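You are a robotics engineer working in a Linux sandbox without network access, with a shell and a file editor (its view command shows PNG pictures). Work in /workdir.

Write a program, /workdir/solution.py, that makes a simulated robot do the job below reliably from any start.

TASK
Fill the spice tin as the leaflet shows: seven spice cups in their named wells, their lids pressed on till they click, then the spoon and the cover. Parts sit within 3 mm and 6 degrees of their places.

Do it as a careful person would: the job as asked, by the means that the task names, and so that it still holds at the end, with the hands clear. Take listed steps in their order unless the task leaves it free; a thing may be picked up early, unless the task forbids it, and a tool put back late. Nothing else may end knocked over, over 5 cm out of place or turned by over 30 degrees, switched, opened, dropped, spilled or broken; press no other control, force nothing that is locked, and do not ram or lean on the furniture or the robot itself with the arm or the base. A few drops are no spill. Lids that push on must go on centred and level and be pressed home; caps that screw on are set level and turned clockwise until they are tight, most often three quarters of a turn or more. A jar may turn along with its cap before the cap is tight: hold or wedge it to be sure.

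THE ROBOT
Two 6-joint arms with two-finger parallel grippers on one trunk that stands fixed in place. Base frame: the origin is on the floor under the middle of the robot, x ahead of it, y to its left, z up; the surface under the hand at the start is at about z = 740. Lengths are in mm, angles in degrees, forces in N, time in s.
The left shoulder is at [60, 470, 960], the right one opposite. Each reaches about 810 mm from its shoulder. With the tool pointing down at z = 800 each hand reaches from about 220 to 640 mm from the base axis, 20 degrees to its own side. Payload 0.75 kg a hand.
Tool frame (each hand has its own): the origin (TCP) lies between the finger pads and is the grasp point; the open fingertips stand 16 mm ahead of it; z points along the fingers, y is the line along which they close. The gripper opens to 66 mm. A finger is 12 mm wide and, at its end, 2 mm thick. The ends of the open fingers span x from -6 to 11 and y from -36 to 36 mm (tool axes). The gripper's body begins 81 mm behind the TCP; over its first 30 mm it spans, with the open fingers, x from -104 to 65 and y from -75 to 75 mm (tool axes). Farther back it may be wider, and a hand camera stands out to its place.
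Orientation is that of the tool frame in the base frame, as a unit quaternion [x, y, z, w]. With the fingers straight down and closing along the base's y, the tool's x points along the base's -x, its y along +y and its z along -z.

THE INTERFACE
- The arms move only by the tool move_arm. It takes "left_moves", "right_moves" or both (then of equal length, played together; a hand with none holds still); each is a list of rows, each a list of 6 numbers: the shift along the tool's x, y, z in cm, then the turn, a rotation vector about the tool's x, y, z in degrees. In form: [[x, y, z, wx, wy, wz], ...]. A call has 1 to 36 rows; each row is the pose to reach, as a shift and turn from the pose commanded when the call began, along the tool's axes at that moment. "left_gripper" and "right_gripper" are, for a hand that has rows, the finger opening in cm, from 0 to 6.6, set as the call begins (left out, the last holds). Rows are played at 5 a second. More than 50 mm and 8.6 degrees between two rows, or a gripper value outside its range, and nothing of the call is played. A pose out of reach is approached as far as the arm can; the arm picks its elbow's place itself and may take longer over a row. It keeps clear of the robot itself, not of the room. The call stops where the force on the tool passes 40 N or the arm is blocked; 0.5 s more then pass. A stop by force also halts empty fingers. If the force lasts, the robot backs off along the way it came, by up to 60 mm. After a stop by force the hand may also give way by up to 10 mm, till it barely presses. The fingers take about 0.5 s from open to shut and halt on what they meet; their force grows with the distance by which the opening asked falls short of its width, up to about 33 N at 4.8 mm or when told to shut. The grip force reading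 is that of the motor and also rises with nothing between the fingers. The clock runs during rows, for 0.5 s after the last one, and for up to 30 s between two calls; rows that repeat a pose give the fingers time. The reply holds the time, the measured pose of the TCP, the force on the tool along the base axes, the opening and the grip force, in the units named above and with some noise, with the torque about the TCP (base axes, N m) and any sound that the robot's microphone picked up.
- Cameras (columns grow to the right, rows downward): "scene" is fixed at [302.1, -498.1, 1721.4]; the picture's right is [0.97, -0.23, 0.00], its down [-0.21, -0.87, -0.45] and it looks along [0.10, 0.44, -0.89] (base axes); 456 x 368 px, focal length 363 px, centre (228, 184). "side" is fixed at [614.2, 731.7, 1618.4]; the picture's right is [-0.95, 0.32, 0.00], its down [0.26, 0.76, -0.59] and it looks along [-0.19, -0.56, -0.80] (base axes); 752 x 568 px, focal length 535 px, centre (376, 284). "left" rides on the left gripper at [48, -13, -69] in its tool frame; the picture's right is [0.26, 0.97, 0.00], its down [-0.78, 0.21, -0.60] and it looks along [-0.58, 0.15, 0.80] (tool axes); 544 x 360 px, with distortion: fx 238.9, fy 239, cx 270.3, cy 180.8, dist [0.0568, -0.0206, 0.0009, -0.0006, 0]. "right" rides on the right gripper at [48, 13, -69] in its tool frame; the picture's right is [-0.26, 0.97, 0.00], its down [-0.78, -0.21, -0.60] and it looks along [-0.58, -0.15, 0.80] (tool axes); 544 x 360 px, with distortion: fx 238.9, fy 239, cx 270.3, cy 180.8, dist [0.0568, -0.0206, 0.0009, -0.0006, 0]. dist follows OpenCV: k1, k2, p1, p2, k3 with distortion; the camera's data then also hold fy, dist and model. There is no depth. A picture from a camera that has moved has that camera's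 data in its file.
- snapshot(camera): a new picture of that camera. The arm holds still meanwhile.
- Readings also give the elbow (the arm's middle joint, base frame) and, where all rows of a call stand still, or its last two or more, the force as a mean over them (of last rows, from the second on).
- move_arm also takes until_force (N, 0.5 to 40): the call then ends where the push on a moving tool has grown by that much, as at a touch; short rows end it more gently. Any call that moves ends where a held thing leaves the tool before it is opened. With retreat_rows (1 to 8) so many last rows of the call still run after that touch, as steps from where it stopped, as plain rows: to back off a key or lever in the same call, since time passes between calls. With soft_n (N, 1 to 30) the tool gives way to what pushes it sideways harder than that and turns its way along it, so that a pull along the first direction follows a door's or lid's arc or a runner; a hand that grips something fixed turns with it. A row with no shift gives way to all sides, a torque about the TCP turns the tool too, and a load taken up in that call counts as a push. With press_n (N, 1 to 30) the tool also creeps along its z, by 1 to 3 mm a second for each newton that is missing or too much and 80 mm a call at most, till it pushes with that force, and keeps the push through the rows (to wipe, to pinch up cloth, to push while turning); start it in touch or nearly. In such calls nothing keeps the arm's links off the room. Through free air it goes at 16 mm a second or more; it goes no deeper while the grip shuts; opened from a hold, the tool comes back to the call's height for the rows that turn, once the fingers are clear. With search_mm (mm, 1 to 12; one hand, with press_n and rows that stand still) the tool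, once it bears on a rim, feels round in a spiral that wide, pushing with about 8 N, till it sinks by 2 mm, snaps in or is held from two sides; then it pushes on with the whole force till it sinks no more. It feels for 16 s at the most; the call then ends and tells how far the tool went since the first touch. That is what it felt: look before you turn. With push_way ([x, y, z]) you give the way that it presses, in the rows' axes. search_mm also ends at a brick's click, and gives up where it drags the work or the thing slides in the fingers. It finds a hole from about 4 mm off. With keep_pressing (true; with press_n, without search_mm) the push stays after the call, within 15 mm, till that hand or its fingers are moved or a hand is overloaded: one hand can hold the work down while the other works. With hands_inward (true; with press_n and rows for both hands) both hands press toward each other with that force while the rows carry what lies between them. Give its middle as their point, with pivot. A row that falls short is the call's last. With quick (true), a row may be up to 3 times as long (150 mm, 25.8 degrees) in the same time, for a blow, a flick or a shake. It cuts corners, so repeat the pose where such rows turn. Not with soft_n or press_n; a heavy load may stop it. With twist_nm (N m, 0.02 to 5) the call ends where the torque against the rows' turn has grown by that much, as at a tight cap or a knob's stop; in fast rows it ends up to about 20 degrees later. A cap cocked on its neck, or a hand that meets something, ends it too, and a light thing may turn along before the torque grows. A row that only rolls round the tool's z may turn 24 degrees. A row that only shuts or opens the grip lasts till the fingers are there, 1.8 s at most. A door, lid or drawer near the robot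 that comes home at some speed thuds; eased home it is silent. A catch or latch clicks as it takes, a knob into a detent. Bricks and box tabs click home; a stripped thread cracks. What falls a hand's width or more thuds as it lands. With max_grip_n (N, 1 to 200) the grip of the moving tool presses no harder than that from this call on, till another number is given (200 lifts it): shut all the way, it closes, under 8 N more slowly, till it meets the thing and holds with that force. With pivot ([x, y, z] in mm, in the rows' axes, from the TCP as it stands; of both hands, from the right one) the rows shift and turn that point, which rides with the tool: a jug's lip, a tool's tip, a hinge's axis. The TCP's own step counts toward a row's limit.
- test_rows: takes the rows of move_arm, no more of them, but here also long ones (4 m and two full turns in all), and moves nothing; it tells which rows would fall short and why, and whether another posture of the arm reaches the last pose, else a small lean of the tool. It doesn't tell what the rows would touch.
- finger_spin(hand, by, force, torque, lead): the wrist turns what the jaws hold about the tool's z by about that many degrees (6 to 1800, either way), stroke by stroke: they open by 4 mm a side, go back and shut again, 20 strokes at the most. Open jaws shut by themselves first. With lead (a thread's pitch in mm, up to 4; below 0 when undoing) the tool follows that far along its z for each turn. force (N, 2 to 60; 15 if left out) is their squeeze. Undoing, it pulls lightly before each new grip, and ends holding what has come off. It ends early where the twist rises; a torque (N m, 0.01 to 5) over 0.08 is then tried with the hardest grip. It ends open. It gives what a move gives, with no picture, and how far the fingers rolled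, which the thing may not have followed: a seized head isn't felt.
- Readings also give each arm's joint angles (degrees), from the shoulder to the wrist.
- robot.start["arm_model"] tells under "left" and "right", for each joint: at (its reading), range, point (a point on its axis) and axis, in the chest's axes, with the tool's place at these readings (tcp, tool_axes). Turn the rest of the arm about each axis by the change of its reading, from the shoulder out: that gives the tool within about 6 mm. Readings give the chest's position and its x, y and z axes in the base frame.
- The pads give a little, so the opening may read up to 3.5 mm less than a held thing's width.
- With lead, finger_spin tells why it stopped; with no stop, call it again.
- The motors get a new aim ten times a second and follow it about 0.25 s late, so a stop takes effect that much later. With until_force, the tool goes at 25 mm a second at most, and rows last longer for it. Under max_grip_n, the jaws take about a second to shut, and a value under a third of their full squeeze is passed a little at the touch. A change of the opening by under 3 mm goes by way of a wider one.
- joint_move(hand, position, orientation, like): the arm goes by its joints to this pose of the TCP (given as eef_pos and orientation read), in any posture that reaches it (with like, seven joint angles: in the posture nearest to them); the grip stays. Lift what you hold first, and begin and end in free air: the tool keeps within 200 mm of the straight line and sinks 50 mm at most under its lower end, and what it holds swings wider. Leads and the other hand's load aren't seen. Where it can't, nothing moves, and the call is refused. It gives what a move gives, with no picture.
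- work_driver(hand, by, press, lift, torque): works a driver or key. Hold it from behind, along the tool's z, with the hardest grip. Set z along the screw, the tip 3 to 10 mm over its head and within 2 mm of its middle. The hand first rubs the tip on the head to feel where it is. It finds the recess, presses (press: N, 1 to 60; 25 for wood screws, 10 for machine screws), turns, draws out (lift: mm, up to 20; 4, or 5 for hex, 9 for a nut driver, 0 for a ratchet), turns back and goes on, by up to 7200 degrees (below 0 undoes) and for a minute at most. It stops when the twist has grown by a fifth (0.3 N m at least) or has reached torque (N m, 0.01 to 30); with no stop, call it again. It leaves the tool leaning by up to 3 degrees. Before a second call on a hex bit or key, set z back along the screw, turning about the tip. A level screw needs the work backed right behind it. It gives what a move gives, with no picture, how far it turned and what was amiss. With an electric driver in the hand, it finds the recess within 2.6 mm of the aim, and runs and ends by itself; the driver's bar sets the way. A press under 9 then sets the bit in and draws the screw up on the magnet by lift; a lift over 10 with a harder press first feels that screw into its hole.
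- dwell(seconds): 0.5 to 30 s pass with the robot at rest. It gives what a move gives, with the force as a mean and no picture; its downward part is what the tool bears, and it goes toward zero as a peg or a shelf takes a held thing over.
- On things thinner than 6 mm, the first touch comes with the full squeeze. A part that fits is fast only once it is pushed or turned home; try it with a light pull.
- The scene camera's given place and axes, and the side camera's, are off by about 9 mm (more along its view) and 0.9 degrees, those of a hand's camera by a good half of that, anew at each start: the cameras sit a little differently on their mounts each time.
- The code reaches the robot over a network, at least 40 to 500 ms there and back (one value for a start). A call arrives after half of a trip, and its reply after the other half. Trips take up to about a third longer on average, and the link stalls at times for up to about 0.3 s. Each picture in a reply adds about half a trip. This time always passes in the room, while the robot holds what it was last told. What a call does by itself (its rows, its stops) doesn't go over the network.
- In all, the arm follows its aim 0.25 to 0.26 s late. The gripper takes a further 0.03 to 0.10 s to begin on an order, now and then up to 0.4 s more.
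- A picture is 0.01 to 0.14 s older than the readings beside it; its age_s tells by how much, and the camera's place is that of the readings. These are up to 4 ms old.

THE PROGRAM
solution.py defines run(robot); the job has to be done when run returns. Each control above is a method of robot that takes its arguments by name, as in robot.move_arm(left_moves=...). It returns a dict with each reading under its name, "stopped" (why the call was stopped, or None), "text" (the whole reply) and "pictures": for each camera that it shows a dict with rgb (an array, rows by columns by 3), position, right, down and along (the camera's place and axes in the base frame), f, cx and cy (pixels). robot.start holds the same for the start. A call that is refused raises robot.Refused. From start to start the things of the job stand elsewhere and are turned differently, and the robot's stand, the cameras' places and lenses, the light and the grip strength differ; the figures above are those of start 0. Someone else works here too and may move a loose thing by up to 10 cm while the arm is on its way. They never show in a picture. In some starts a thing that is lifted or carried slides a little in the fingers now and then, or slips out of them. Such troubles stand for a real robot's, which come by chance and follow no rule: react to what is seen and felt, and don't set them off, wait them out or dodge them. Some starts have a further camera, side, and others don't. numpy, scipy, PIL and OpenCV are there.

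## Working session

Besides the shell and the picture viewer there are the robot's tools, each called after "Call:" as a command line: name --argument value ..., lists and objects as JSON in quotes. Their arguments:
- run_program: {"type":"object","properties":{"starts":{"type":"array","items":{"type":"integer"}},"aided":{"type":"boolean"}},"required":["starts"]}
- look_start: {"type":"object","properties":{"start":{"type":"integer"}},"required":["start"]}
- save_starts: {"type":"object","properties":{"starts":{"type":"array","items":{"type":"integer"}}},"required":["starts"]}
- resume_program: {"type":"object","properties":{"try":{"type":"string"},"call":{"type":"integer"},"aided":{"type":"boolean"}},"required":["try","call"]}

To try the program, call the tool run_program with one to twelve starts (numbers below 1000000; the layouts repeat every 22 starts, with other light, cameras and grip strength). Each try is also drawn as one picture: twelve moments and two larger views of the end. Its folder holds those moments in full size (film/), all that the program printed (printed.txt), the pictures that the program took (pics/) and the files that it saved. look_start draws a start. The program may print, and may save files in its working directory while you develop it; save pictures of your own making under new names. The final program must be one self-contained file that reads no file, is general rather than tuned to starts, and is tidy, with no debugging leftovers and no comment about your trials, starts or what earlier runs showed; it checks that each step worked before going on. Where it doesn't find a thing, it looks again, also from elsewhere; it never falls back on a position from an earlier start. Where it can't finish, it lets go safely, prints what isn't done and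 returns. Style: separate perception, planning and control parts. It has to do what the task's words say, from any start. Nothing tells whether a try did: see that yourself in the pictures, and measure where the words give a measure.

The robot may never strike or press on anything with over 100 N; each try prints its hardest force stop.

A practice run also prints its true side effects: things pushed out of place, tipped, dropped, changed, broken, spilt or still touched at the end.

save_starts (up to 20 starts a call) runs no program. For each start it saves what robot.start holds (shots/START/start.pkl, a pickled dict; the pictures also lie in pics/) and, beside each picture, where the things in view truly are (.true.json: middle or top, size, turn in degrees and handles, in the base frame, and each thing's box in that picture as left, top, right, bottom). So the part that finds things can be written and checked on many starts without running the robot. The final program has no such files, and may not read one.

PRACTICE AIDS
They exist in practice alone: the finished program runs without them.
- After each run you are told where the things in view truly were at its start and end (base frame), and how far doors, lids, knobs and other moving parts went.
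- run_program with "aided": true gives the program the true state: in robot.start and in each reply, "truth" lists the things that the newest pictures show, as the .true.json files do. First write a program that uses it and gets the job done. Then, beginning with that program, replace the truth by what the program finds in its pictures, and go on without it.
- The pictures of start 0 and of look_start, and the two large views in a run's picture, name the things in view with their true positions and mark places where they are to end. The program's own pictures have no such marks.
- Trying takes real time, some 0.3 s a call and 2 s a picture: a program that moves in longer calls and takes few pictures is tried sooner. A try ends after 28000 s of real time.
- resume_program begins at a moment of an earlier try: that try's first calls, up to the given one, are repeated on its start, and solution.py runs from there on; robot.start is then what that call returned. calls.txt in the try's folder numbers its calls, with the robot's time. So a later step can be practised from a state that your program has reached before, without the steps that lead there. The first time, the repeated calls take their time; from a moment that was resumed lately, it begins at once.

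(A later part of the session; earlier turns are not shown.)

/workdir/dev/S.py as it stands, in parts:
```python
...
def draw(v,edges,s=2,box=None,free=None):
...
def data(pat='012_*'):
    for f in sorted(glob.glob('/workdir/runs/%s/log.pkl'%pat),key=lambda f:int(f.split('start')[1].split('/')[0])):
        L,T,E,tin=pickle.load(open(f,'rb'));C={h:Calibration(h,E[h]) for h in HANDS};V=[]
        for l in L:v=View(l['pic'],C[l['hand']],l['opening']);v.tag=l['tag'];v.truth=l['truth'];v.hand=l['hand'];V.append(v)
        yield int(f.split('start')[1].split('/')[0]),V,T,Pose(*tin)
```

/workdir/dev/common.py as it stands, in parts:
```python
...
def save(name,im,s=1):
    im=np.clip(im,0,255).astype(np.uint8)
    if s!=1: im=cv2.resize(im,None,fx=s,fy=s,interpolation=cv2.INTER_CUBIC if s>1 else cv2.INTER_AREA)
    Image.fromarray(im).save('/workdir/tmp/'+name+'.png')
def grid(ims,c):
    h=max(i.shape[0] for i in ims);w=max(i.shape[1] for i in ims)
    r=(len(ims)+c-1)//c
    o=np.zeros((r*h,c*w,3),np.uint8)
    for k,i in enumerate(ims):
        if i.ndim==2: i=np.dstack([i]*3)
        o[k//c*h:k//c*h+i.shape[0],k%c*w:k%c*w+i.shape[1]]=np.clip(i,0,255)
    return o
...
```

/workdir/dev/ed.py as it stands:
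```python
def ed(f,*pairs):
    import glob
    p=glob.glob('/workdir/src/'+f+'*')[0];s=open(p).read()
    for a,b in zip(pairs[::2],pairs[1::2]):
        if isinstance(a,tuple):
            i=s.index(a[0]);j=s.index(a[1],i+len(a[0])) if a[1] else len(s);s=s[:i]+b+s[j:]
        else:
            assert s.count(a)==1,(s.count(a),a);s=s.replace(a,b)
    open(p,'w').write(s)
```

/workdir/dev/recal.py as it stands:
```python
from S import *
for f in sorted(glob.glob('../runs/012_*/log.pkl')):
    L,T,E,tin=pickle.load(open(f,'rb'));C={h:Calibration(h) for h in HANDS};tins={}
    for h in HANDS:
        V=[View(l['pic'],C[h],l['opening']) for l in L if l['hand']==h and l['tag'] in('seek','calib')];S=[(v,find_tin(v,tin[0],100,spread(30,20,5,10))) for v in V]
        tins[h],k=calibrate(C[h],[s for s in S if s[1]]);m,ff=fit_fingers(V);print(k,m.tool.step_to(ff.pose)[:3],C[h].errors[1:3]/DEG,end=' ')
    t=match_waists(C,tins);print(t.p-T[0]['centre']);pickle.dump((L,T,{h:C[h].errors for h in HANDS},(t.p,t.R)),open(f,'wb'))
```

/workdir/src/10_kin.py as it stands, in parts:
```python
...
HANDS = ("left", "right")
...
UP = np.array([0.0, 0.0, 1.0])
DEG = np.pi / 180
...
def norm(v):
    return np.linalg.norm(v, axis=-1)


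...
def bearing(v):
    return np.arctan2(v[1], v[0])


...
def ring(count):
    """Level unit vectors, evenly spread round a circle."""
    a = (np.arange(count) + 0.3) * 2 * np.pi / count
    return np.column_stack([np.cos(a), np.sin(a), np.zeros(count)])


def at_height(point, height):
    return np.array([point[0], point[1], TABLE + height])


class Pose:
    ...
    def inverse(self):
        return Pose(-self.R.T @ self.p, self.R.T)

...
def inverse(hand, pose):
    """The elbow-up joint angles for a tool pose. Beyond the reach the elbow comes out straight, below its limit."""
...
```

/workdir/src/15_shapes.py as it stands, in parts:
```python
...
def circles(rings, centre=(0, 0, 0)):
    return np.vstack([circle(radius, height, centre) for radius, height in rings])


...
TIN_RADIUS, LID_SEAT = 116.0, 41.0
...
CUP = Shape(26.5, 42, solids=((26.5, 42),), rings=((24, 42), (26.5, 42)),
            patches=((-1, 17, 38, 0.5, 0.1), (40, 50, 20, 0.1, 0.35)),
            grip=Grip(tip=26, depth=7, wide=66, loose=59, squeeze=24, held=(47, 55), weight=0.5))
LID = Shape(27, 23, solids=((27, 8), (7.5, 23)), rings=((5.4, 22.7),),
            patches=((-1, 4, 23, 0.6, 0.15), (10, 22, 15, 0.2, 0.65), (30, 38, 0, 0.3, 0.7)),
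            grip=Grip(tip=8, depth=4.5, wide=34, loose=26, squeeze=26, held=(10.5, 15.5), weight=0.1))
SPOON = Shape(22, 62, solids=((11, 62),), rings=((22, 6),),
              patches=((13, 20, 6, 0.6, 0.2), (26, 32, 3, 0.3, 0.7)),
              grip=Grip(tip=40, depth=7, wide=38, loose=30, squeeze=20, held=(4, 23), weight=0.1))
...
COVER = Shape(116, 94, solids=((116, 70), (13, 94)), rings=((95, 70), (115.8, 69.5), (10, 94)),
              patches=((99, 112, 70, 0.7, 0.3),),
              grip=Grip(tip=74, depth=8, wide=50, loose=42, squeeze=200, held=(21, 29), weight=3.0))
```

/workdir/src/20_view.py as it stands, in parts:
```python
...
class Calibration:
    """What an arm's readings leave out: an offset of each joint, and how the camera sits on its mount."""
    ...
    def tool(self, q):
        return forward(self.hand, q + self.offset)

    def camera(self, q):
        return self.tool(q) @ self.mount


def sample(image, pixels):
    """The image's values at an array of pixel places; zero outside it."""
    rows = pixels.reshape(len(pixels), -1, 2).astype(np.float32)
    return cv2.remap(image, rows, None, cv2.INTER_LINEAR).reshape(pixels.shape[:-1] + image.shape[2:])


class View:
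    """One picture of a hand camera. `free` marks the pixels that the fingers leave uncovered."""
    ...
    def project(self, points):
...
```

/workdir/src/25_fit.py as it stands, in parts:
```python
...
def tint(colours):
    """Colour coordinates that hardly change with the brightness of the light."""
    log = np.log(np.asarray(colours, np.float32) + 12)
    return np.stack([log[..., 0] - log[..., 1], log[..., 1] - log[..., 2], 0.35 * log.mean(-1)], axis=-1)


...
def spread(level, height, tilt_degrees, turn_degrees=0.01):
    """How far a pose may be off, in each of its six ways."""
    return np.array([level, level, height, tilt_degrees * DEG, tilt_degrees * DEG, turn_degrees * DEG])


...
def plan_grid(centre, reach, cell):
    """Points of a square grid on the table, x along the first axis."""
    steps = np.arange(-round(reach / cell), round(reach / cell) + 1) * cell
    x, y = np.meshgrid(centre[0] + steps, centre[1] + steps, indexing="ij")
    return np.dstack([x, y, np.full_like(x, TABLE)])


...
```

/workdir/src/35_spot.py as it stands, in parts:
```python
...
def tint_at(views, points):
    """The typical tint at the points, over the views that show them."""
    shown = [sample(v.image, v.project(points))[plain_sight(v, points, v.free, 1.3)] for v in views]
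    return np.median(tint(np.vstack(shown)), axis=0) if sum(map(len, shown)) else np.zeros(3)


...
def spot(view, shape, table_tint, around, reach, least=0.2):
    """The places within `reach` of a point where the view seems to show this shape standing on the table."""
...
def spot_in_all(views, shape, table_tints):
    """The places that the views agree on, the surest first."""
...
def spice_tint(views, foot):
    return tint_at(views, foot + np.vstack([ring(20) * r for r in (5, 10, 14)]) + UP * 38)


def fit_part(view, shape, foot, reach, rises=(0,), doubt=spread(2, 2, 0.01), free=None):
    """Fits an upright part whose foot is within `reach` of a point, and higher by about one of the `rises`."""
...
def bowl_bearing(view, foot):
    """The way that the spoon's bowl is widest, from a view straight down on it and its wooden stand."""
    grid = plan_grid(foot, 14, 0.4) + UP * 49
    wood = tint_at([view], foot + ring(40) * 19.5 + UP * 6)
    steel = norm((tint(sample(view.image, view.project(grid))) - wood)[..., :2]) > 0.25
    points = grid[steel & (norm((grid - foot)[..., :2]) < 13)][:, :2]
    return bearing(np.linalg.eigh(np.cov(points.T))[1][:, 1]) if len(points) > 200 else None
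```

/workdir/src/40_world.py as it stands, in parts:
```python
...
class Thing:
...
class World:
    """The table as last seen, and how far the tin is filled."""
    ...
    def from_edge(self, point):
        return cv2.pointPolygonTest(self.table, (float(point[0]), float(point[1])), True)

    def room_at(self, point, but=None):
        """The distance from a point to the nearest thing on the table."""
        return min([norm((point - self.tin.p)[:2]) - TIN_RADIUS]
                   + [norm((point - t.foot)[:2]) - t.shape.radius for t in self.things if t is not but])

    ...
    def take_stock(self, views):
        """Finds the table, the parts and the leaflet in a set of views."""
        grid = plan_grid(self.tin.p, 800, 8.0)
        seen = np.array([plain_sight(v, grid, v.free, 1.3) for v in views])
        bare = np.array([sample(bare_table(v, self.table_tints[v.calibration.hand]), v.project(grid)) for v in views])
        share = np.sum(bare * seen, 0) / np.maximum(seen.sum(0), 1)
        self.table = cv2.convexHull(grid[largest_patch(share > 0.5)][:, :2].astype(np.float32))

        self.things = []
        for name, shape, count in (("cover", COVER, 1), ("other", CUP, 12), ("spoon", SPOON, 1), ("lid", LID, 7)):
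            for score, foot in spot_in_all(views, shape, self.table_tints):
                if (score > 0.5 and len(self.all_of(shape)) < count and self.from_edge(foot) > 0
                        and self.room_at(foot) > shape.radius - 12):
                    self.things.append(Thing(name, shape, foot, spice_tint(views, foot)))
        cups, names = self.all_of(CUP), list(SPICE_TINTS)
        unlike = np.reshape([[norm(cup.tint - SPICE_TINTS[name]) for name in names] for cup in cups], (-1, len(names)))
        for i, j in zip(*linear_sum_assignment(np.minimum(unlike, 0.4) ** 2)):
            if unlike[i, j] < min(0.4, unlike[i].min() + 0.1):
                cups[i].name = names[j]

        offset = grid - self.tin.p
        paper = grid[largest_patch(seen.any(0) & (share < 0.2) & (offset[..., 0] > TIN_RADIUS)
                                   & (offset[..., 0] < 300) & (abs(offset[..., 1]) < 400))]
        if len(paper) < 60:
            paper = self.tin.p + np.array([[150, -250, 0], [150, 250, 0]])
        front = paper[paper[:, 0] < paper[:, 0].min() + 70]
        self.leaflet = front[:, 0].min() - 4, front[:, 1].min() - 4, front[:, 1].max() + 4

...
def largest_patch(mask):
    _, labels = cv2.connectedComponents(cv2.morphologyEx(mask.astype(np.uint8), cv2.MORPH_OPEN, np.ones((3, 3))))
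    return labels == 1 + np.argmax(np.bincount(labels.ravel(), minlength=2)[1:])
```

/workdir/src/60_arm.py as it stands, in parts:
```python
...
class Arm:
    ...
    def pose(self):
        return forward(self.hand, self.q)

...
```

View /workdir/tmp/a.png

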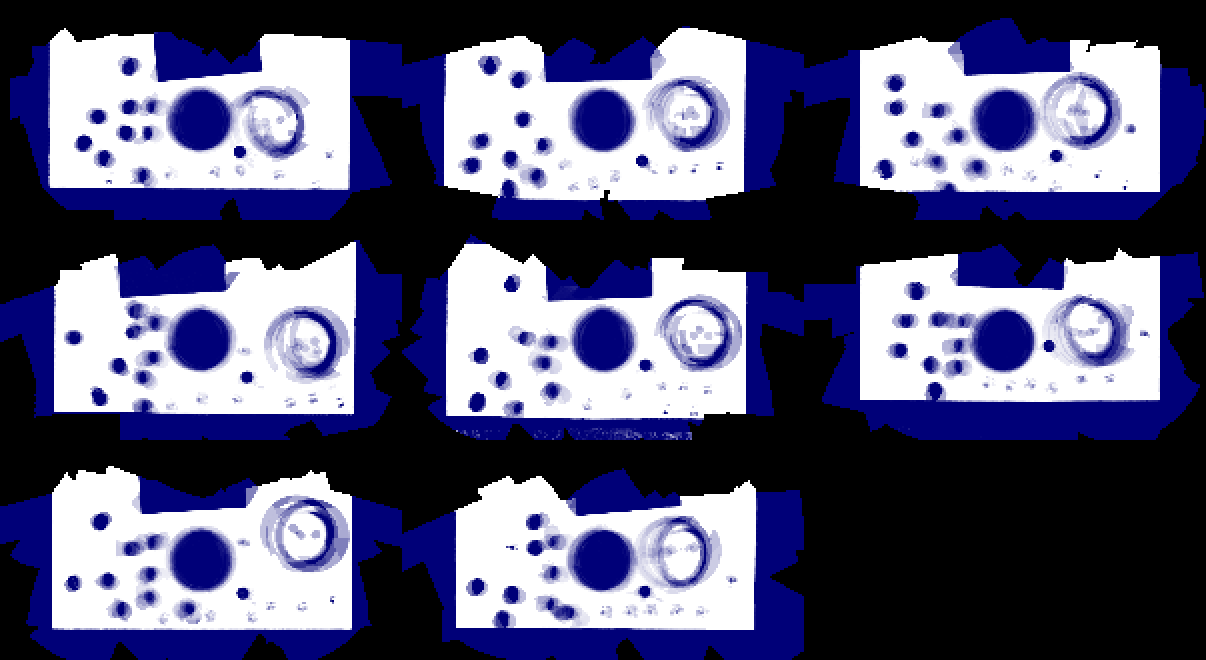

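```bash
cd /workdir/dev && python - <<'E'
from ed import ed
ed('40',('        offset = grid - self.tin.p','        if len(paper) < 60'),'''        offset = grid - self.tin.p
        behind = (offset[..., 0] > TIN_RADIUS) & (offset[..., 0] < 300) & (abs(offset[..., 1]) < 400)
        for thing in self.things:
            behind &= norm(grid - thing.foot) > thing.shape.radius + 20
        paper = grid[largest_patch(behind & (share < 0.2)) & seen.any(0)]
''')
ed('35','''    return tint_at(views, foot + np.vstack([ring(20) * r for r in (5, 10, 14)]) + UP * 38)''','''    """The tint of a cup's spice. Beyond 0.9 a yellow's depth tells more of the camera than of the spice."""
    return np.minimum(tint_at(views, foot + np.vstack([ring(20) * r for r in (5, 10, 14)]) + UP * 38), 0.9)''')
E
cat > H.py <<'E'
from S import *
OFF={'left':[-1.44,.17,-.18,2.6,1.84,1.63],'right':[-.73,-.21,.17,2.64,-.61,2.19]}
for r in ('007','009','010'):
    L=pickle.load(open('../runs/%s_start7/log.pkl'%r,'rb'))
    print(r,[(i,l['cam'][0],l['tag']) for i,l in enumerate(L)])
print(L[0].keys(),L[0]['read'].keys())
E
python H.py; grep -n "mount\|MOUNT\|CAL" arm0.py base.py recal.py | head -20
```

```text
007 [(0, 'l', 'cup'), (1, 'l', ''), (2, 'l', ''), (3, 'l', ''), (4, 'l', ''), (5, 'l', ''), (6, 'l', ''), (7, 'l', ''), (8, 'l', ''), (9, 'l', ''), (10, 'l', ''), (11, 'l', ''), (12, 'l', ''), (13, 'l', ''), (14, 'l', ''), (15, 'l', ''), (16, 'l', ''), (17, 'l', ''), (18, 'l', '')]
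009 [(0, 'l', 'cup lid'), (1, 'l', 'cup lid'), (2, 'l', 'cup lid'), (3, 'l', 'cup lid'), (4, 'l', 'cup lid'), (5, 'l', 'cup lid'), (6, 'l', 'cup lid'), (7, 'l', 'cup lid'), (8, 'l', 'cup lid'), (9, 'l', 'cup lid'), (10, 'l', 'cup lid'), (11, 'l', 'cup lid'), (12, 'l', 'cup lid'), (13, 'l', 'cup lid'), (14, 'l', 'cup lid'), (15, 'l', 'cup lid'), (16, 'l', 'cup lid'), (17, 'l', 'cup lid'), (18, 'l', 'cup lid')]
010 [(0, 'r', 'spice spoon'), (1, 'r', 'spice spoon'), (2, 'r', 'spice spoon'), (3, 'r', 'spice spoon'), (4, 'r', 'spice spoon'), (5, 'r', 'spice spoon'), (6, 'r', 'spice spoon'), (7, 'r', 'spice spoon'), (8, 'r', 'spice spoon'), (9, 'r', 'spice spoon'), (10, 'r', 'spice spoon'), (11, 'r', 'spice spoon'), (12, 'r', 'spice spoon'), (13, 'r', 'spice spoon'), (14, 'r', 'spice spoon'), (15, 'r', 'spice spoon'), (16, 'r', 'spice spoon'), (17, 'r', 'spice spoon'), (18, 'r', 'spice spoon'), (19, 'r', 'spice spoon'), (20, 'r', 'spice spoon'), (21, 'r', 'spice spoon'), (22, 'r', 'spice spoon'), (23, 'r', 'tin cover'), (24, 'r', 'tin cover'), (25, 'r', 'tin cover'), (26, 'r', 'tin cover'), (27, 'r', 'tin cover'), (28, 'r', 'tin cover'), (29, 'r', 'tin cover'), (30, 'r', 'tin cover'), (31, 'r', 'tin cover'), (32, 'r', 'tin cover'), (33, 'r', 'tin cover'), (34, 'r', 'tin cover'), (35, 'r', 'tin cover'), (36, 'r', 'tin cover'), (37, 'r', 'tin cover')]
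dict_keys(['cam', 'tag', 'pic', 'read', 'truth', 'pose']) dict_keys(['stopped', 'text', 'time', 'left_eef_pos', 'left_orientation', 'left_contact_force', 'left_wrist_torque', 'left_gripper_width', 'left_gripper_force', 'left_joint angles', 'left_elbow', 'right_eef_pos', 'right_orientation', 'right_contact_force', 'right_wrist_torque', 'right_gripper_width', 'right_gripper_force', 'right_joint angles', 'right_elbow', "right joints allow a turn about the tool's z of", 'chest position', 'chest axes', 'truth', 'pictures'])
```

```bash
cd /workdir/dev && python - <<'E'
from ed import ed
ed('35','''    return np.minimum(tint_at(views, foot + np.vstack([ring(20) * r for r in (5, 10, 14)]) + UP * 38), 0.9)''','''    surface = foot + np.vstack([ring(20) * radius for radius in (5, 10, 14)]) + UP * 38
    return np.minimum(tint_at(views, surface), [np.inf, 0.9, np.inf])''')
E
cat > H.py <<'E'
from S import *
OFF={'left':[-1.44,.17,-.18,2.6,1.84,1.63],'right':[-.73,-.21,.17,2.64,-.61,2.19]}
def load(r):
    L=pickle.load(open('../runs/%s_start7/log.pkl'%r,'rb'));V=[]
    for l in L:
        v=View(l['pic'],Calibration(l['cam'],np.r_[np.radians(OFF[l['cam']]),np.zeros(6)]),l['read'][l['cam']+'_gripper_width']);v.truth=l['truth'];V.append(v)
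    return V
if __name__=='__main__':
    a,b,c=load('007'),load('009'),load('010')
    print([round(v.opening) for v in a],[round(v.opening) for v in b],[round(v.opening) for v in c])
    save('a',grid([v.image for v in (a[4],a[8],b[0],b[3],b[6],c[0],c[4],c[9],c[26])],3))
E
python H.py
```

```text
[66, 66, 51, 51, 51, 51, 51, 62, 30, 30, 30, 0, 0, 0, 0, 0, 0, 30, 0] [30, 30, 13, 13, 13, 13, 13, 13, 13, 13, 13, 13, 13, 13, 13, 13, 13, 13, 29] [66, 66, 66, 66, 66, 66, 66, 66, 66, 66, 36, 20, 20, 20, 20, 20, 20, 20, 20, 20, 20, 20, 36, 45, 45, 45, 25, 25, 25, 25, 25, 25, 25, 25, 25, 25, 25, 45]
```

View /workdir/tmp/a.png

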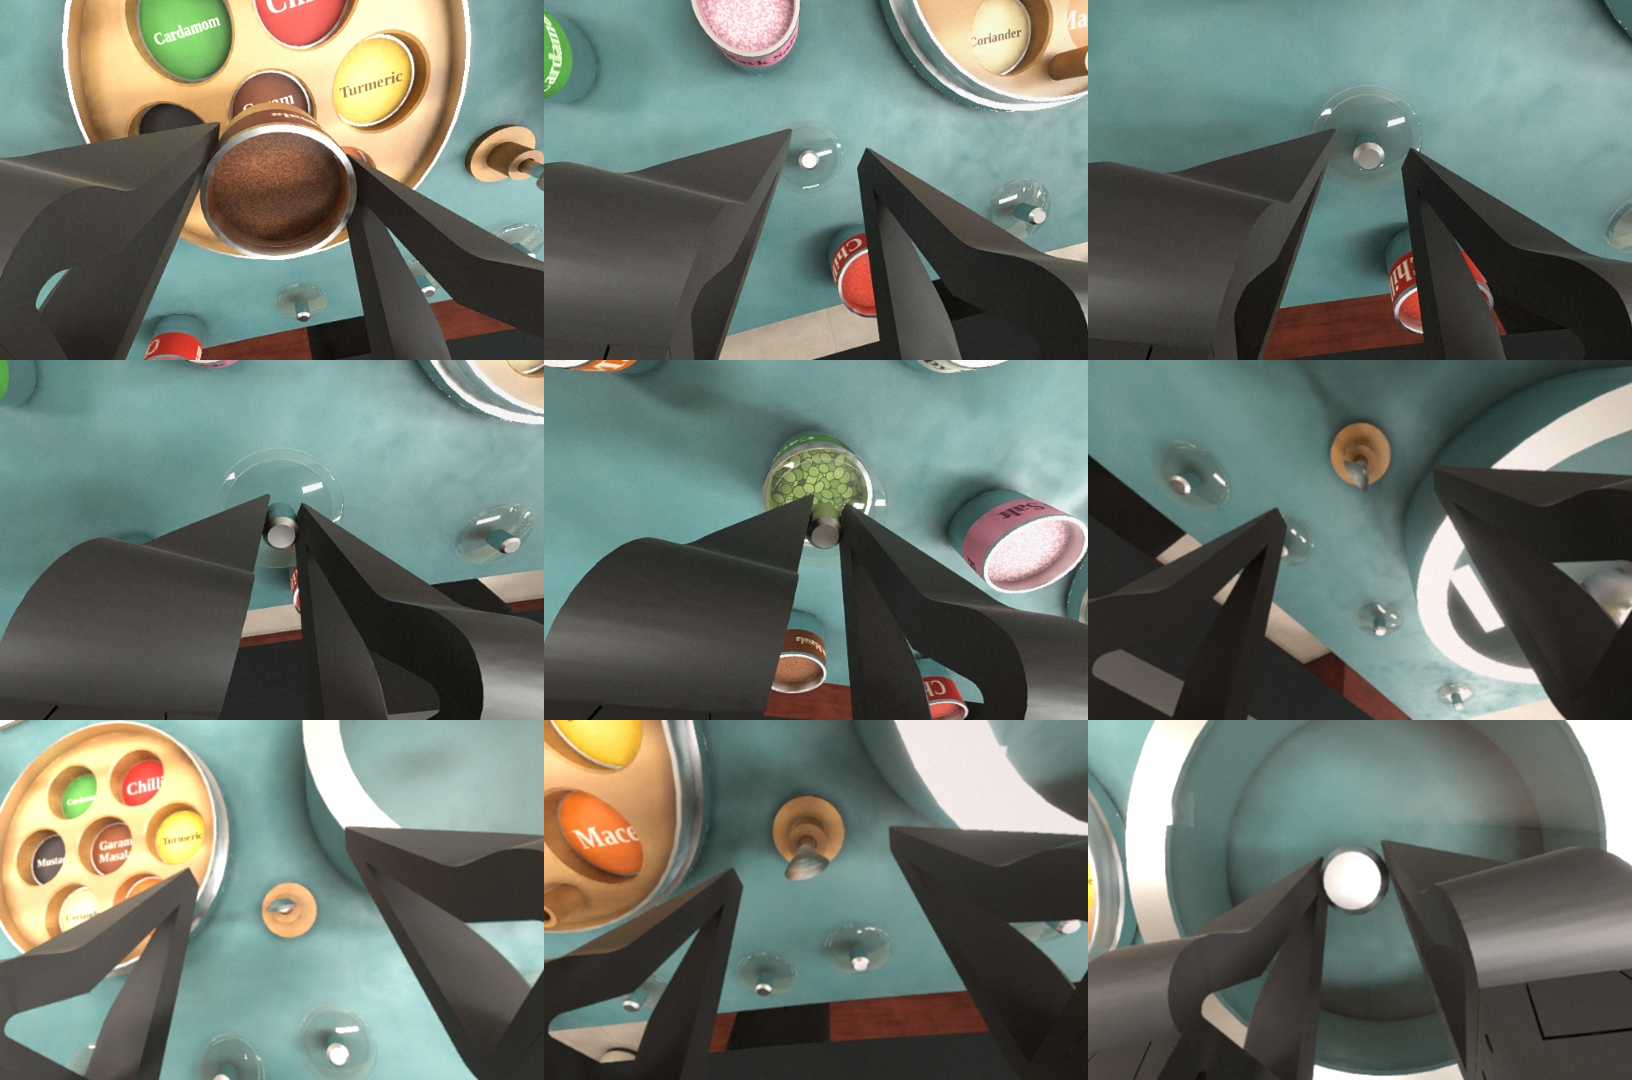

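```bash
cd /workdir/dev && df -h /workdir | tail -1; cat > t14.py <<'E'
from H import *
c=load('010');ims=[]
for v in c[:11]:
    t=[t for t in v.truth if 'spoon' in t['name']]
    if not t:continue
    t=t[0];f=fit_part(v,SPOON,at_height(t['centre'],0),8,doubt=spread(3,.3,.01));b=bowl_bearing(v,f.pose.p)
    print(t['centre'],t['size'],t['yaw'],f.pose.p,round(f.support,2),v.camera.p-f.pose.p,b and round(b/DEG))
    g=plan_grid(f.pose.p,30,.3)+UP*49;ims.append(sample(v.image,v.project(g))[::-1,::-1])
for v in (c[11],c[12],c[14]):ims.append(cv2.resize(v.image[110:210,225:325],None,fx=2,fy=2))
for n,V,T,tin in data():
    for i,v in enumerate(V):
        if v.tag=='close' and V[i-1].tag=='spice spoon':
            t=[t for t in T if 'spoon' in t['name']][0];f=fit_part(v,SPOON,at_height(t['centre'],0),16,doubt=spread(3,.3,.01));b=bowl_bearing(v,f.pose.p)
            print(n,t['centre'],t['yaw'],t.get('tilt'),f.pose.p,round(f.support,2),v.camera.p-f.pose.p,b and round(b/DEG))
            g=plan_grid(f.pose.p,30,.3)+UP*49;ims.append(sample(v.image,v.project(g))[::-1,::-1])
save('a',grid(ims,7))
E
python t14.py
```

```text
/dev/vda        252G  2.3G   79G   3% /
[360.0, -118.0, 774.0] [22.0, 9.0, 56.0] -85.0 [ 360.   -113.38  739.99] 0.45 [ 24.91  31.79 185.07] 107
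[360.0, -118.0, 774.0] [22.0, 9.0, 56.0] -85.0 [ 360.11 -112.41  739.99] 0.36 [ 25.4   29.32 147.61] 129
[360.0, -118.0, 774.0] [22.0, 9.0, 56.0] -85.0 [ 360.82 -111.29  739.99] 0.58 [  9.77 -13.18 193.  ] 105
[360.0, -118.0, 774.0] [22.0, 9.0, 56.0] -85.0 [ 360.77 -111.55  739.99] 0.42 [ 10.56 -12.74 157.82] 120
[360.0, -118.0, 774.0] [22.0, 9.0, 56.0] -85.0 [ 365.62 -114.07  739.98] 0.79 [-19.46 -19.23 193.69] 46
[360.0, -118.0, 774.0] [22.0, 9.0, 56.0] -85.0 [ 365.81 -114.45  739.98] 0.48 [-20.97 -17.54 158.87] -146
[360.0, -118.0, 774.0] [22.0, 9.0, 56.0] -85.0 [ 364.9  -113.51  739.99] 0.52 [ -6.92 -15.42 194.71] 83
[360.0, -118.0, 774.0] [22.0, 9.0, 56.0] -85.0 [ 363.78 -114.19  739.99] 0.42 [ -6.17 -15.92 159.13] 82
[360.0, -118.0, 774.0] [22.0, 9.0, 56.0] -85.0 [ 361.94 -113.77  739.99] 0.42 [ 40.01 -13.57 181.75] 83
[360.0, -118.0, 774.0] [22.0, 9.0, 56.0] -85.0 [ 362.56 -114.25  739.99] 0.39 [ 39.83 -13.87 148.07] 79
[360.0, -118.0, 774.0] [22.0, 9.0, 56.0] -85.0 [ 362.33 -113.91  739.99] 0.38 [ 36.44 -11.81 131.74] 78
0 [438.0, -70.0, 774.0] -90.0 0 [439.26 -74.74 740.04] 1.0 [ 11.9    7.6  183.01] 88
2 [399.0, -149.0, 774.0] -84.0 0 [ 399.22 -154.66  740.  ] 1.0 [  9.55  16.97 178.12] 80
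5 [433.0, -193.0, 774.0] -92.0 0 [ 433.98 -193.09  740.04] 1.0 [ 18.85   7.67 185.07] 68
8 [438.0, -79.0, 774.0] -74.0 0 [439.44 -84.34 740.05] 1.0 [ 19.55   5.12 179.82] 106
10 [405.0, -203.0, 774.0] -97.0 0 [ 405.05 -206.46  740.05] 1.0 [  8.44  18.04 181.5 ] 75
11 [460.0, -15.0, 774.0] -112.0 0 [454.97 -17.77 739.99] 1.0 [ 16.93  10.62 183.91] 53
15 [384.0, -171.0, 774.0] -95.0 0 [ 382.92 -172.56  740.05] 1.0 [ 11.73  14.13 174.99] 71
31 [488.0, -20.0, 774.0] -90.0 0 [490.5  -22.38 740.03] 0.94 [ 39.69  -7.05 187.46] 89
```

View /workdir/tmp/a.png

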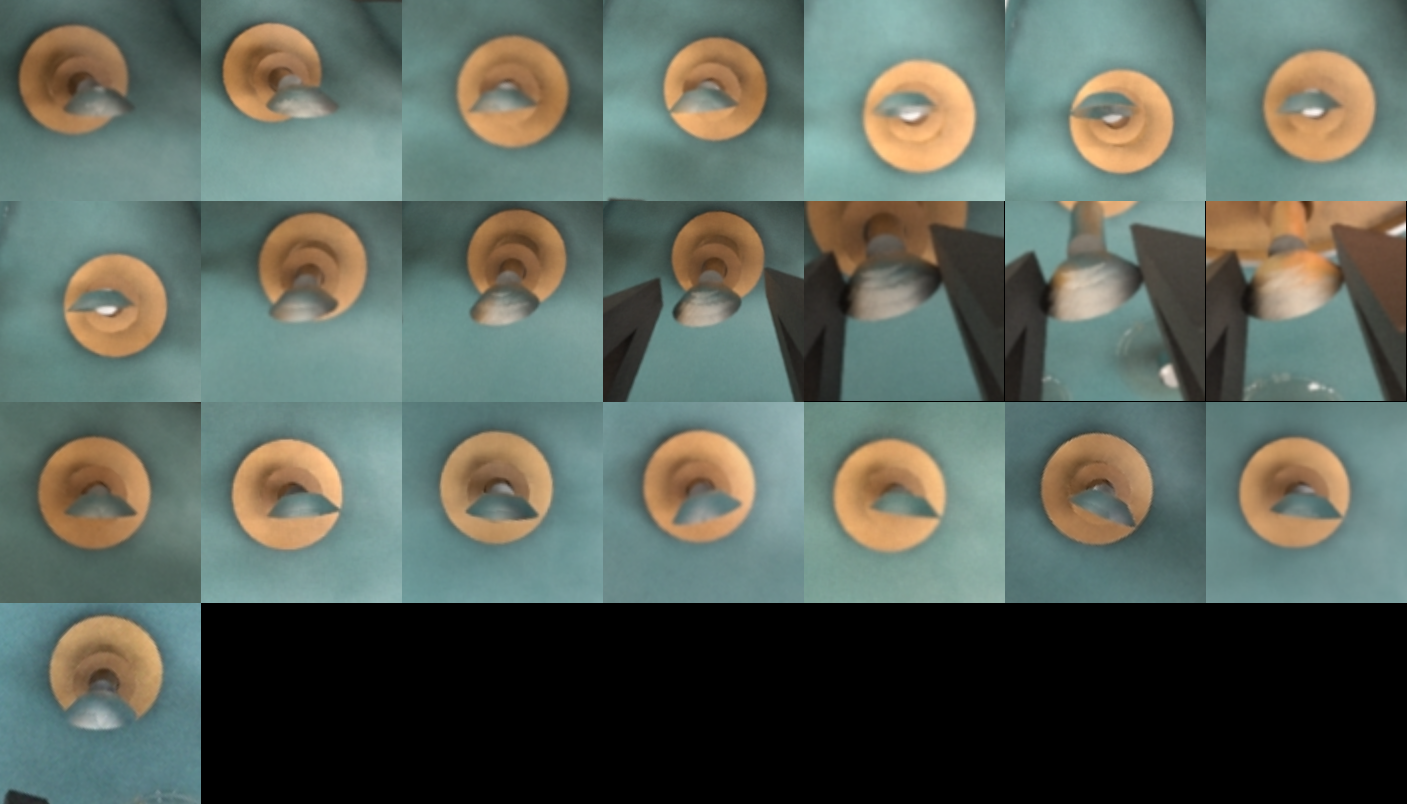

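```bash
cd /workdir/dev && python - <<'E'
from ed import ed
ed('35',('def bowl_bearing',None),'''def bowl_bearing(view, foot):
    """The way that the spoon's bowl is widest, from a view straight down on it and its wooden stand."""
    grid = plan_grid(foot, 21, 0.5) + UP * 6
    wood = tint_at([view], foot + ring(40) * 19.5 + UP * 6)
    steel = tint(sample(view.image, view.project(grid)))[..., 0] < wood[0] - 0.22
    points = grid[largest_patch(steel & (norm((grid - foot)[..., :2]) < 20))][:, :2]
    return bearing(np.linalg.eigh(np.cov(points.T))[1][:, 1]) if len(points) > 200 else None


def fit_held(view, shape, part):
    """Measures anew the pose of a part in the fingers (in the tool frame), as it may slide or swivel between them."""
    if shape is SPOON:
        return part
    top = UP * shape.height
    foot = (view.tool @ part)(top) - top
    fit = fit_part(view, shape, foot, 6, rises=(-6, -3, 0, 3), doubt=spread(3, 3, 0.01 if shape is LID else 5))
    return view.tool.inverse() @ fit.pose if fit.support > 0.5 else part
''')
ed('40',('\n\ndef largest_patch',None),'')
ed('25','''def spread(level''','''def largest_patch(mask):
    _, labels = cv2.connectedComponents(cv2.morphologyEx(mask.astype(np.uint8), cv2.MORPH_OPEN, np.ones((3, 3))))
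    return labels == 1 + np.argmax(np.bincount(labels.ravel(), minlength=2)[1:])


def spread(level''')
E
python t14.py | tail -8 | awk '{print $1,$5,$NF}'
cat > t15.py <<'E'
from H import *
ims=[]
for n,V,T,tin in data():
    for i,v in enumerate(V):
        tag=V[i-1].tag if v.tag=='close' else v.tag
        sh=LID if tag=='cup lid' else CUP if tag.endswith('cup') else COVER if tag=='tin cover' else None
        if sh is None or (sh is LID and v.tag!='close'):continue
        t=min([t for t in v.truth+T if t['name']==tag],key=lambda t:norm((t['centre']-v.tool.p)[:2]))
        tt=tint_at([u for u in V if u.hand==v.hand and u.tag=='calib'],tin.p+ring(60)*145)
        h=V[i-1] if v.tag=='close' else v
        s=spot(h,sh,tt,at_height(t['centre'],0),100)
        if not s:print(n,tag,'none');continue
        t0=time.time();f=fit_part(v,sh,s[0].point,5,doubt=spread(3,2,.01));t0=time.time()-t0
        print(n,tag[:8],round(s[0].score,2),f.pose.p-s[0].point,round(f.support,2),round(f.seen,2),round(t0,2))
        if sh is LID:ims.append(draw(v,f.pose(circles(sh.rings+((26.8,7.5),))),2,(f.pose.p+UP*15,50)))
save('a',grid(ims,8))
E
python t15.py
```

```text
0 -90.0 88
2 -84.0 92
5 -92.0 87
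8 -74.0 104
10 -97.0 80
11 -112.0 65
15 -95.0 82
31 -90.0 84
0 cup lid 1.33 [-0.67 -0.32 -0.44] 0.75 1.0 0.01
0 cup lid 0.97 [-0.76 -3.43  0.1 ] 0.58 0.68 0.01
0 tin cove 0.97 [-0.37  0.23  0.09] 0.94 0.68 0.06
0 cup lid 1.47 [-0.37  0.15 -0.15] 0.46 1.0 0.01
0 cup lid 1.51 [ 0.43  0.21 -0.55] 0.71 1.0 0.01
0 garam ma 1.38 [0.18 0.39 1.97] 1.0 1.0 0.02
0 chilli c 1.55 [-0.03  0.15  0.82] 1.0 1.0 0.01
2 cup lid 1.5 [-0.37 -0.06 -0.73] 0.96 1.0 0.01
2 cup lid 1.27 [-0.44 -0.67 -1.  ] 1.0 1.0 0.01
2 tin cove 0.92 [-0.18  0.05 -1.2 ] 0.96 0.68 0.06
2 cup lid 1.45 [-0.72  0.75 -0.21] 0.46 1.0 0.01
2 cup lid 1.58 [-0.45 -0.69 -0.11] 1.0 0.46 0.01
2 cardamom 1.44 [0.3  0.3  0.96] 1.0 1.0 0.01
2 chilli c 1.53 [-0.14  0.2   0.69] 1.0 1.0 0.01
5 cup lid 1.35 [ 0.2  -0.32 -0.41] 0.71 1.0 0.01
5 cup lid 1.33 [-0.09 -0.86 -0.28] 0.61 1.0 0.01
5 tin cove 1.0 [ 0.05 -0.68  1.14] 0.98 0.74 0.07
5 cup lid 1.27 [ 0.55 -1.6   0.02] 0.39 1.0 0.01
5 cup lid 1.49 [-1.   -0.23 -0.31] 0.57 1.0 0.01
5 garam ma 1.57 [ 0.17 -0.26  0.01] 1.0 1.0 0.01
5 mustard  1.55 [-0.17 -0.    0.38] 1.0 1.0 0.01
8 cup lid 1.34 [-0.09 -0.15 -0.82] 1.0 1.0 0.01
8 cup lid 1.16 [-0.25 -0.04 -0.54] 0.79 1.0 0.01
8 tin cove 1.02 [-0.33  0.18 -0.3 ] 0.99 0.7 0.06
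8 cup lid 1.12 [-0.92 -0.27 -0.23] 0.57 1.0 0.01
8 cup lid 1.22 [ 0.12 -0.01 -0.26] 0.57 1.0 0.01
8 mustard  1.41 [0.15 0.24 0.78] 1.0 1.0 0.02
8 turmeric 1.35 [-0.07  0.27  0.68] 0.96 1.0 0.01
10 cup lid 1.16 [-0.63 -0.06 -0.64] 0.82 1.0 0.01
10 cup lid 1.33 [-1.15 -0.51 -0.44] 0.64 1.0 0.01
10 tin cove 1.17 [ 0.24  0.16 -0.67] 1.0 0.7 0.06
10 cup lid 1.25 [ 0.2  -0.18 -0.24] 0.54 1.0 0.01
10 cup lid 1.38 [-0.53  0.   -0.31] 0.54 1.0 0.01
10 mace cup 1.42 [-0.27  0.31 -0.29] 1.0 1.0 0.01
11 cup lid 1.37 [-0.35 -0.45 -0.25] 0.57 1.0 0.01
11 cup lid 1.35 [ 0.02  0.26 -0.37] 0.61 1.0 0.01
11 tin cove 1.11 [0.42 0.26 0.02] 0.88 0.7 0.05
11 cup lid 1.4 [ 0.08  0.77 -0.02] 0.25 1.0 0.01
11 cup lid 1.39 [-0.27 -0.4  -0.26] 0.5 1.0 0.01
11 cardamom 1.51 [ 0.08 -0.12 -0.81] 0.99 1.0 0.01
11 coriande 1.39 [ 0.35 -0.27  0.69] 0.99 1.0 0.01
15 cup lid 1.35 [ 0.06 -0.48 -1.13] 1.0 1.0 0.01
15 cup lid 1.35 [-0.16 -0.27 -1.01] 1.0 1.0 0.01
15 tin cove 1.23 [-0.03 -0.05  0.11] 1.0 0.68 0.07
15 cup lid 1.42 [ 0.29 -0.03 -0.2 ] 0.5 1.0 0.01
15 cup lid 1.53 [-0.13  0.86 -0.23] 0.5 1.0 0.01
15 coriande 1.49 [ 0.35 -0.1   0.93] 1.0 1.0 0.01
15 chilli c 1.48 [-0.15 -0.28  0.66] 1.0 1.0 0.01
31 cup lid 1.52 [ 0.14 -0.15 -0.79] 1.0 1.0 0.01
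31 cup lid 1.46 [ 0.31 -0.45 -0.6 ] 0.93 1.0 0.01
31 tin cove 0.79 [ 0.38 -0.81  2.19] 0.97 0.75 0.06
31 cup lid 1.4 [0.11 1.93 0.01] 0.39 1.0 0.01
31 cup lid 1.41 [ 0.35 -0.34 -0.3 ] 0.57 1.0 0.01
31 mustard  1.37 [ 0.42 -0.12  1.82] 1.0 1.0 0.02
31 coriande 1.4 [0.07 0.25 1.89] 0.97 1.0 0.02
```

View /workdir/tmp/a.png

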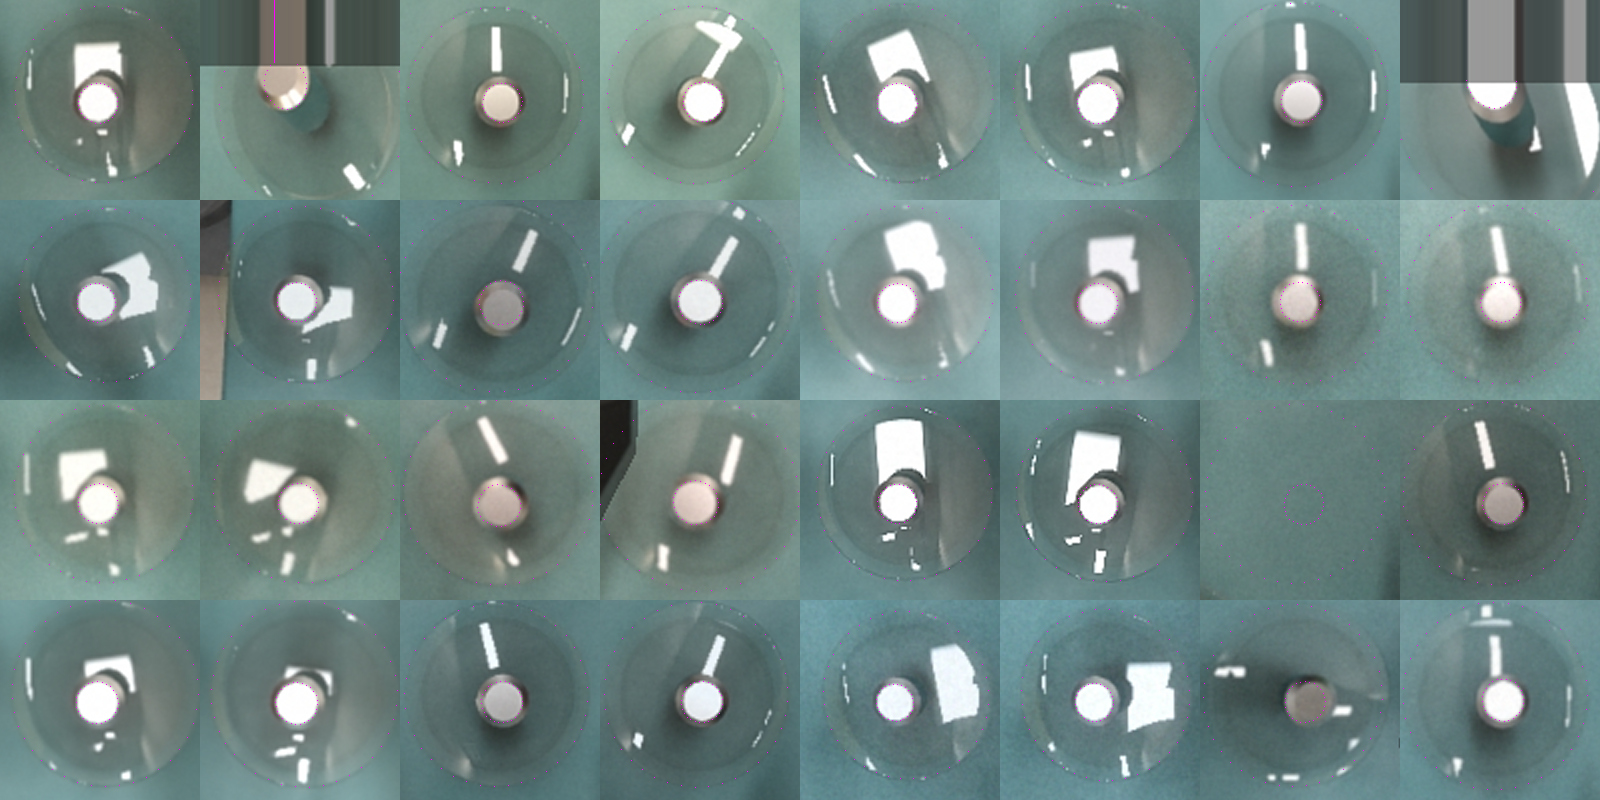

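```bash
cd /workdir/dev && cat > t15.py <<'E'
from H import *
D=[]
for n,V,T,tin in data():
    for i,v in enumerate(V):
        if v.tag=='close' and V[i-1].tag=='cup lid':
            t=min([t for t in v.truth+T if t['name']=='cup lid'],key=lambda t:norm((t['centre']-v.tool.p)[:2]))
            tt=tint_at([u for u in V if u.hand==v.hand and u.tag=='calib'],tin.p+ring(60)*145)
            s=spot(V[i-1],LID,tt,at_height(t['centre'],0),20)
            if s:D.append((n,V[i-1],v,s[0].point))
print(len(D))
for rings in [((5.4,22.7),),((5.1,23),),((5.1,23),(7,20.5)),((5.1,23),(6.8,21),(26.8,7.5)),((5.1,23),(7,20.5),(26.8,7.5)),((5.1,23),(7,20.5),(26.5,7.5)),((5.1,23),(7,20.5),(26.8,7.5),(23,4.5))]:
    sh=LID._replace(rings=rings);R=[];ims=[];N=[]
    for n,h,v,p in D:
        a=fit_part(h,sh,p,5,doubt=spread(3,1,.01));b=fit_part(v,sh,p,5,doubt=spread(3,1,.01));R.append([norm((a.pose.p-b.pose.p)[:2]),norm((p-b.pose.p)[:2]),b.pose.p[2]-740,a.support,b.support])
        N.append(fit_part(v,sh,p+[0,14,0],5,doubt=spread(3,1,.01)).support)
        ims.append(draw(v,b.pose(circles(sh.rings)),3,(b.pose.p+UP*22,20)))
    R=np.array(R);print(rings,R.mean(0),R.max(0),R.min(0),np.mean(N).round(2),max(N))
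    if len(rings)==3 and rings[1][0]==7 and rings[2][0]==26.8:save('a',grid(ims,11))
E
python t15.py
```

```text
32
((5.4, 22.7),) [ 0.63  0.64 -0.09  0.84  0.63] [2.21 1.93 0.03 1.   1.  ] [ 0.08  0.15 -0.29  0.54  0.25] 0.39 0.6785714285714286
((5.1, 23),) [ 0.43  0.5  -0.    0.95  0.95] [2.46 2.34 0.28 1.   1.  ] [ 0.08  0.05 -0.3   0.57  0.18] 0.39 0.5714285714285714
((5.1, 23), (7, 20.5)) [ 0.28  0.44 -0.01  0.73  0.88] [0.63 2.3  0.26 0.95 1.  ] [ 0.1   0.02 -0.36  0.48  0.12] 0.32 0.5178571428571429
((5.1, 23), (6.8, 21), (26.8, 7.5)) [0.46 0.61 0.15 0.62 0.7 ] [5.34 5.21 0.63 0.79 0.95] [ 0.04  0.06 -0.13  0.36  0.09] 0.25 0.4791666666666667
((5.1, 23), (7, 20.5), (26.8, 7.5)) [ 0.45  0.6  -0.01  0.63  0.69] [5.39 5.21 0.33 0.79 0.9 ] [ 0.1   0.02 -0.35  0.35  0.1 ] 0.24 0.4479166666666667
((5.1, 23), (7, 20.5), (26.5, 7.5)) [ 0.42  0.56 -0.03  0.62  0.7 ] [4.36 4.19 0.25 0.77 0.8 ] [ 0.05  0.01 -0.39  0.46  0.08] 0.24 0.4421052631578947
((5.1, 23), (7, 20.5), (26.8, 7.5), (23, 4.5)) [ 0.31  0.47 -0.04  0.66  0.69] [0.85 2.31 0.39 0.82 0.87] [ 0.11  0.02 -0.47  0.45  0.13] 0.22 0.4
```

View /workdir/tmp/a.png

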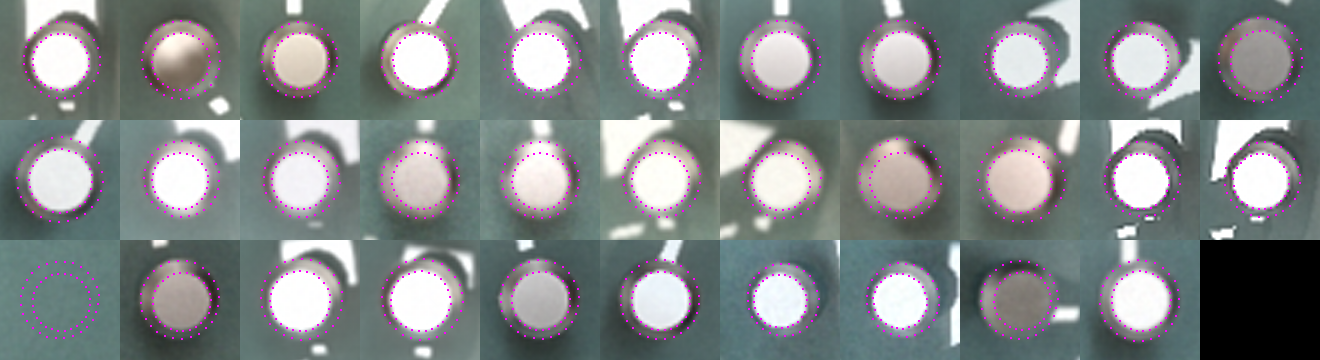

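```bash
cd /workdir/dev && cat > t16.py <<'E'
from S import *
rings=[((5.4,22.7),),((5.1,23),(7,20.5))][int(sys.argv[1])];sh=LID._replace(rings=rings)
W=pickle.load(open('../tmp/worlds.pkl','rb'))
for n,V,T,tin in data():
    tt={h:tint_at([v for v in V if v.hand==h and v.tag=='calib'],tin.p+ring(60)*145) for h in HANDS}
    d=W[n];w=World();w.tin=tin;w.table=d['table'];w.things=[Thing(k,{'cover':COVER,'spoon':SPOON}.get(k,CUP),f) for k,f in d['things'] if k!='lid']
    t0=time.time();S=spot_in_all([v for v in V if v.tag in ('seek','survey','calib')],sh,tt)
    print(sys.argv[1],n,np.array([s for s,f in S if w.from_edge(f)>0 and w.room_at(f)>15][:9]),round(time.time()-t0))
E
(OMP_NUM_THREADS=1 python t16.py 0 > ../tmp/o0 & OMP_NUM_THREADS=1 python t16.py 1 > ../tmp/o1; wait; cat ../tmp/o0 ../tmp/o1)
```

```text
0 0 [1.13 1.13 1.06 0.99 0.96 0.76 0.72 0.46 0.44] 8
0 2 [1.08 1.06 1.04 1.03 1.03 0.87 0.86 0.51 0.45] 8
0 5 [1.09 1.02 1.02 1.   0.98 0.91 0.81 0.43 0.26] 8
0 8 [1.16 1.09 1.01 0.97 0.96 0.89 0.83 0.43 0.39] 9
0 10 [1.07 1.   0.97 0.93 0.74 0.56 0.44 0.39 0.34] 8
0 11 [1.25 1.08 1.06 1.05 0.92 0.86 0.83 0.48 0.37] 8
0 15 [1.12 1.08 1.04 1.02 0.98 0.95 0.9  0.42 0.38] 8
0 31 [1.23 1.19 1.17 1.14 1.08 0.97 0.79 0.39 0.26] 9
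1 0 [1.02 0.94 0.91 0.87 0.83 0.82 0.56 0.27 0.26] 10
1 2 [0.96 0.96 0.94 0.93 0.91 0.85 0.69 0.31 0.25] 10
1 5 [0.96 0.94 0.94 0.92 0.81 0.75 0.71 0.26 0.17] 10
1 8 [1.04 0.97 0.88 0.87 0.87 0.78 0.68 0.31 0.23] 9
1 10 [0.96 0.93 0.91 0.83 0.62 0.48 0.42 0.28 0.27] 10
1 11 [0.97 0.92 0.9  0.88 0.84 0.83 0.81 0.27 0.23] 10
1 15 [1.02 0.97 0.93 0.92 0.91 0.85 0.84 0.23 0.21] 10
1 31 [1.04 1.   0.95 0.93 0.91 0.87 0.67 0.23 0.17] 9
```

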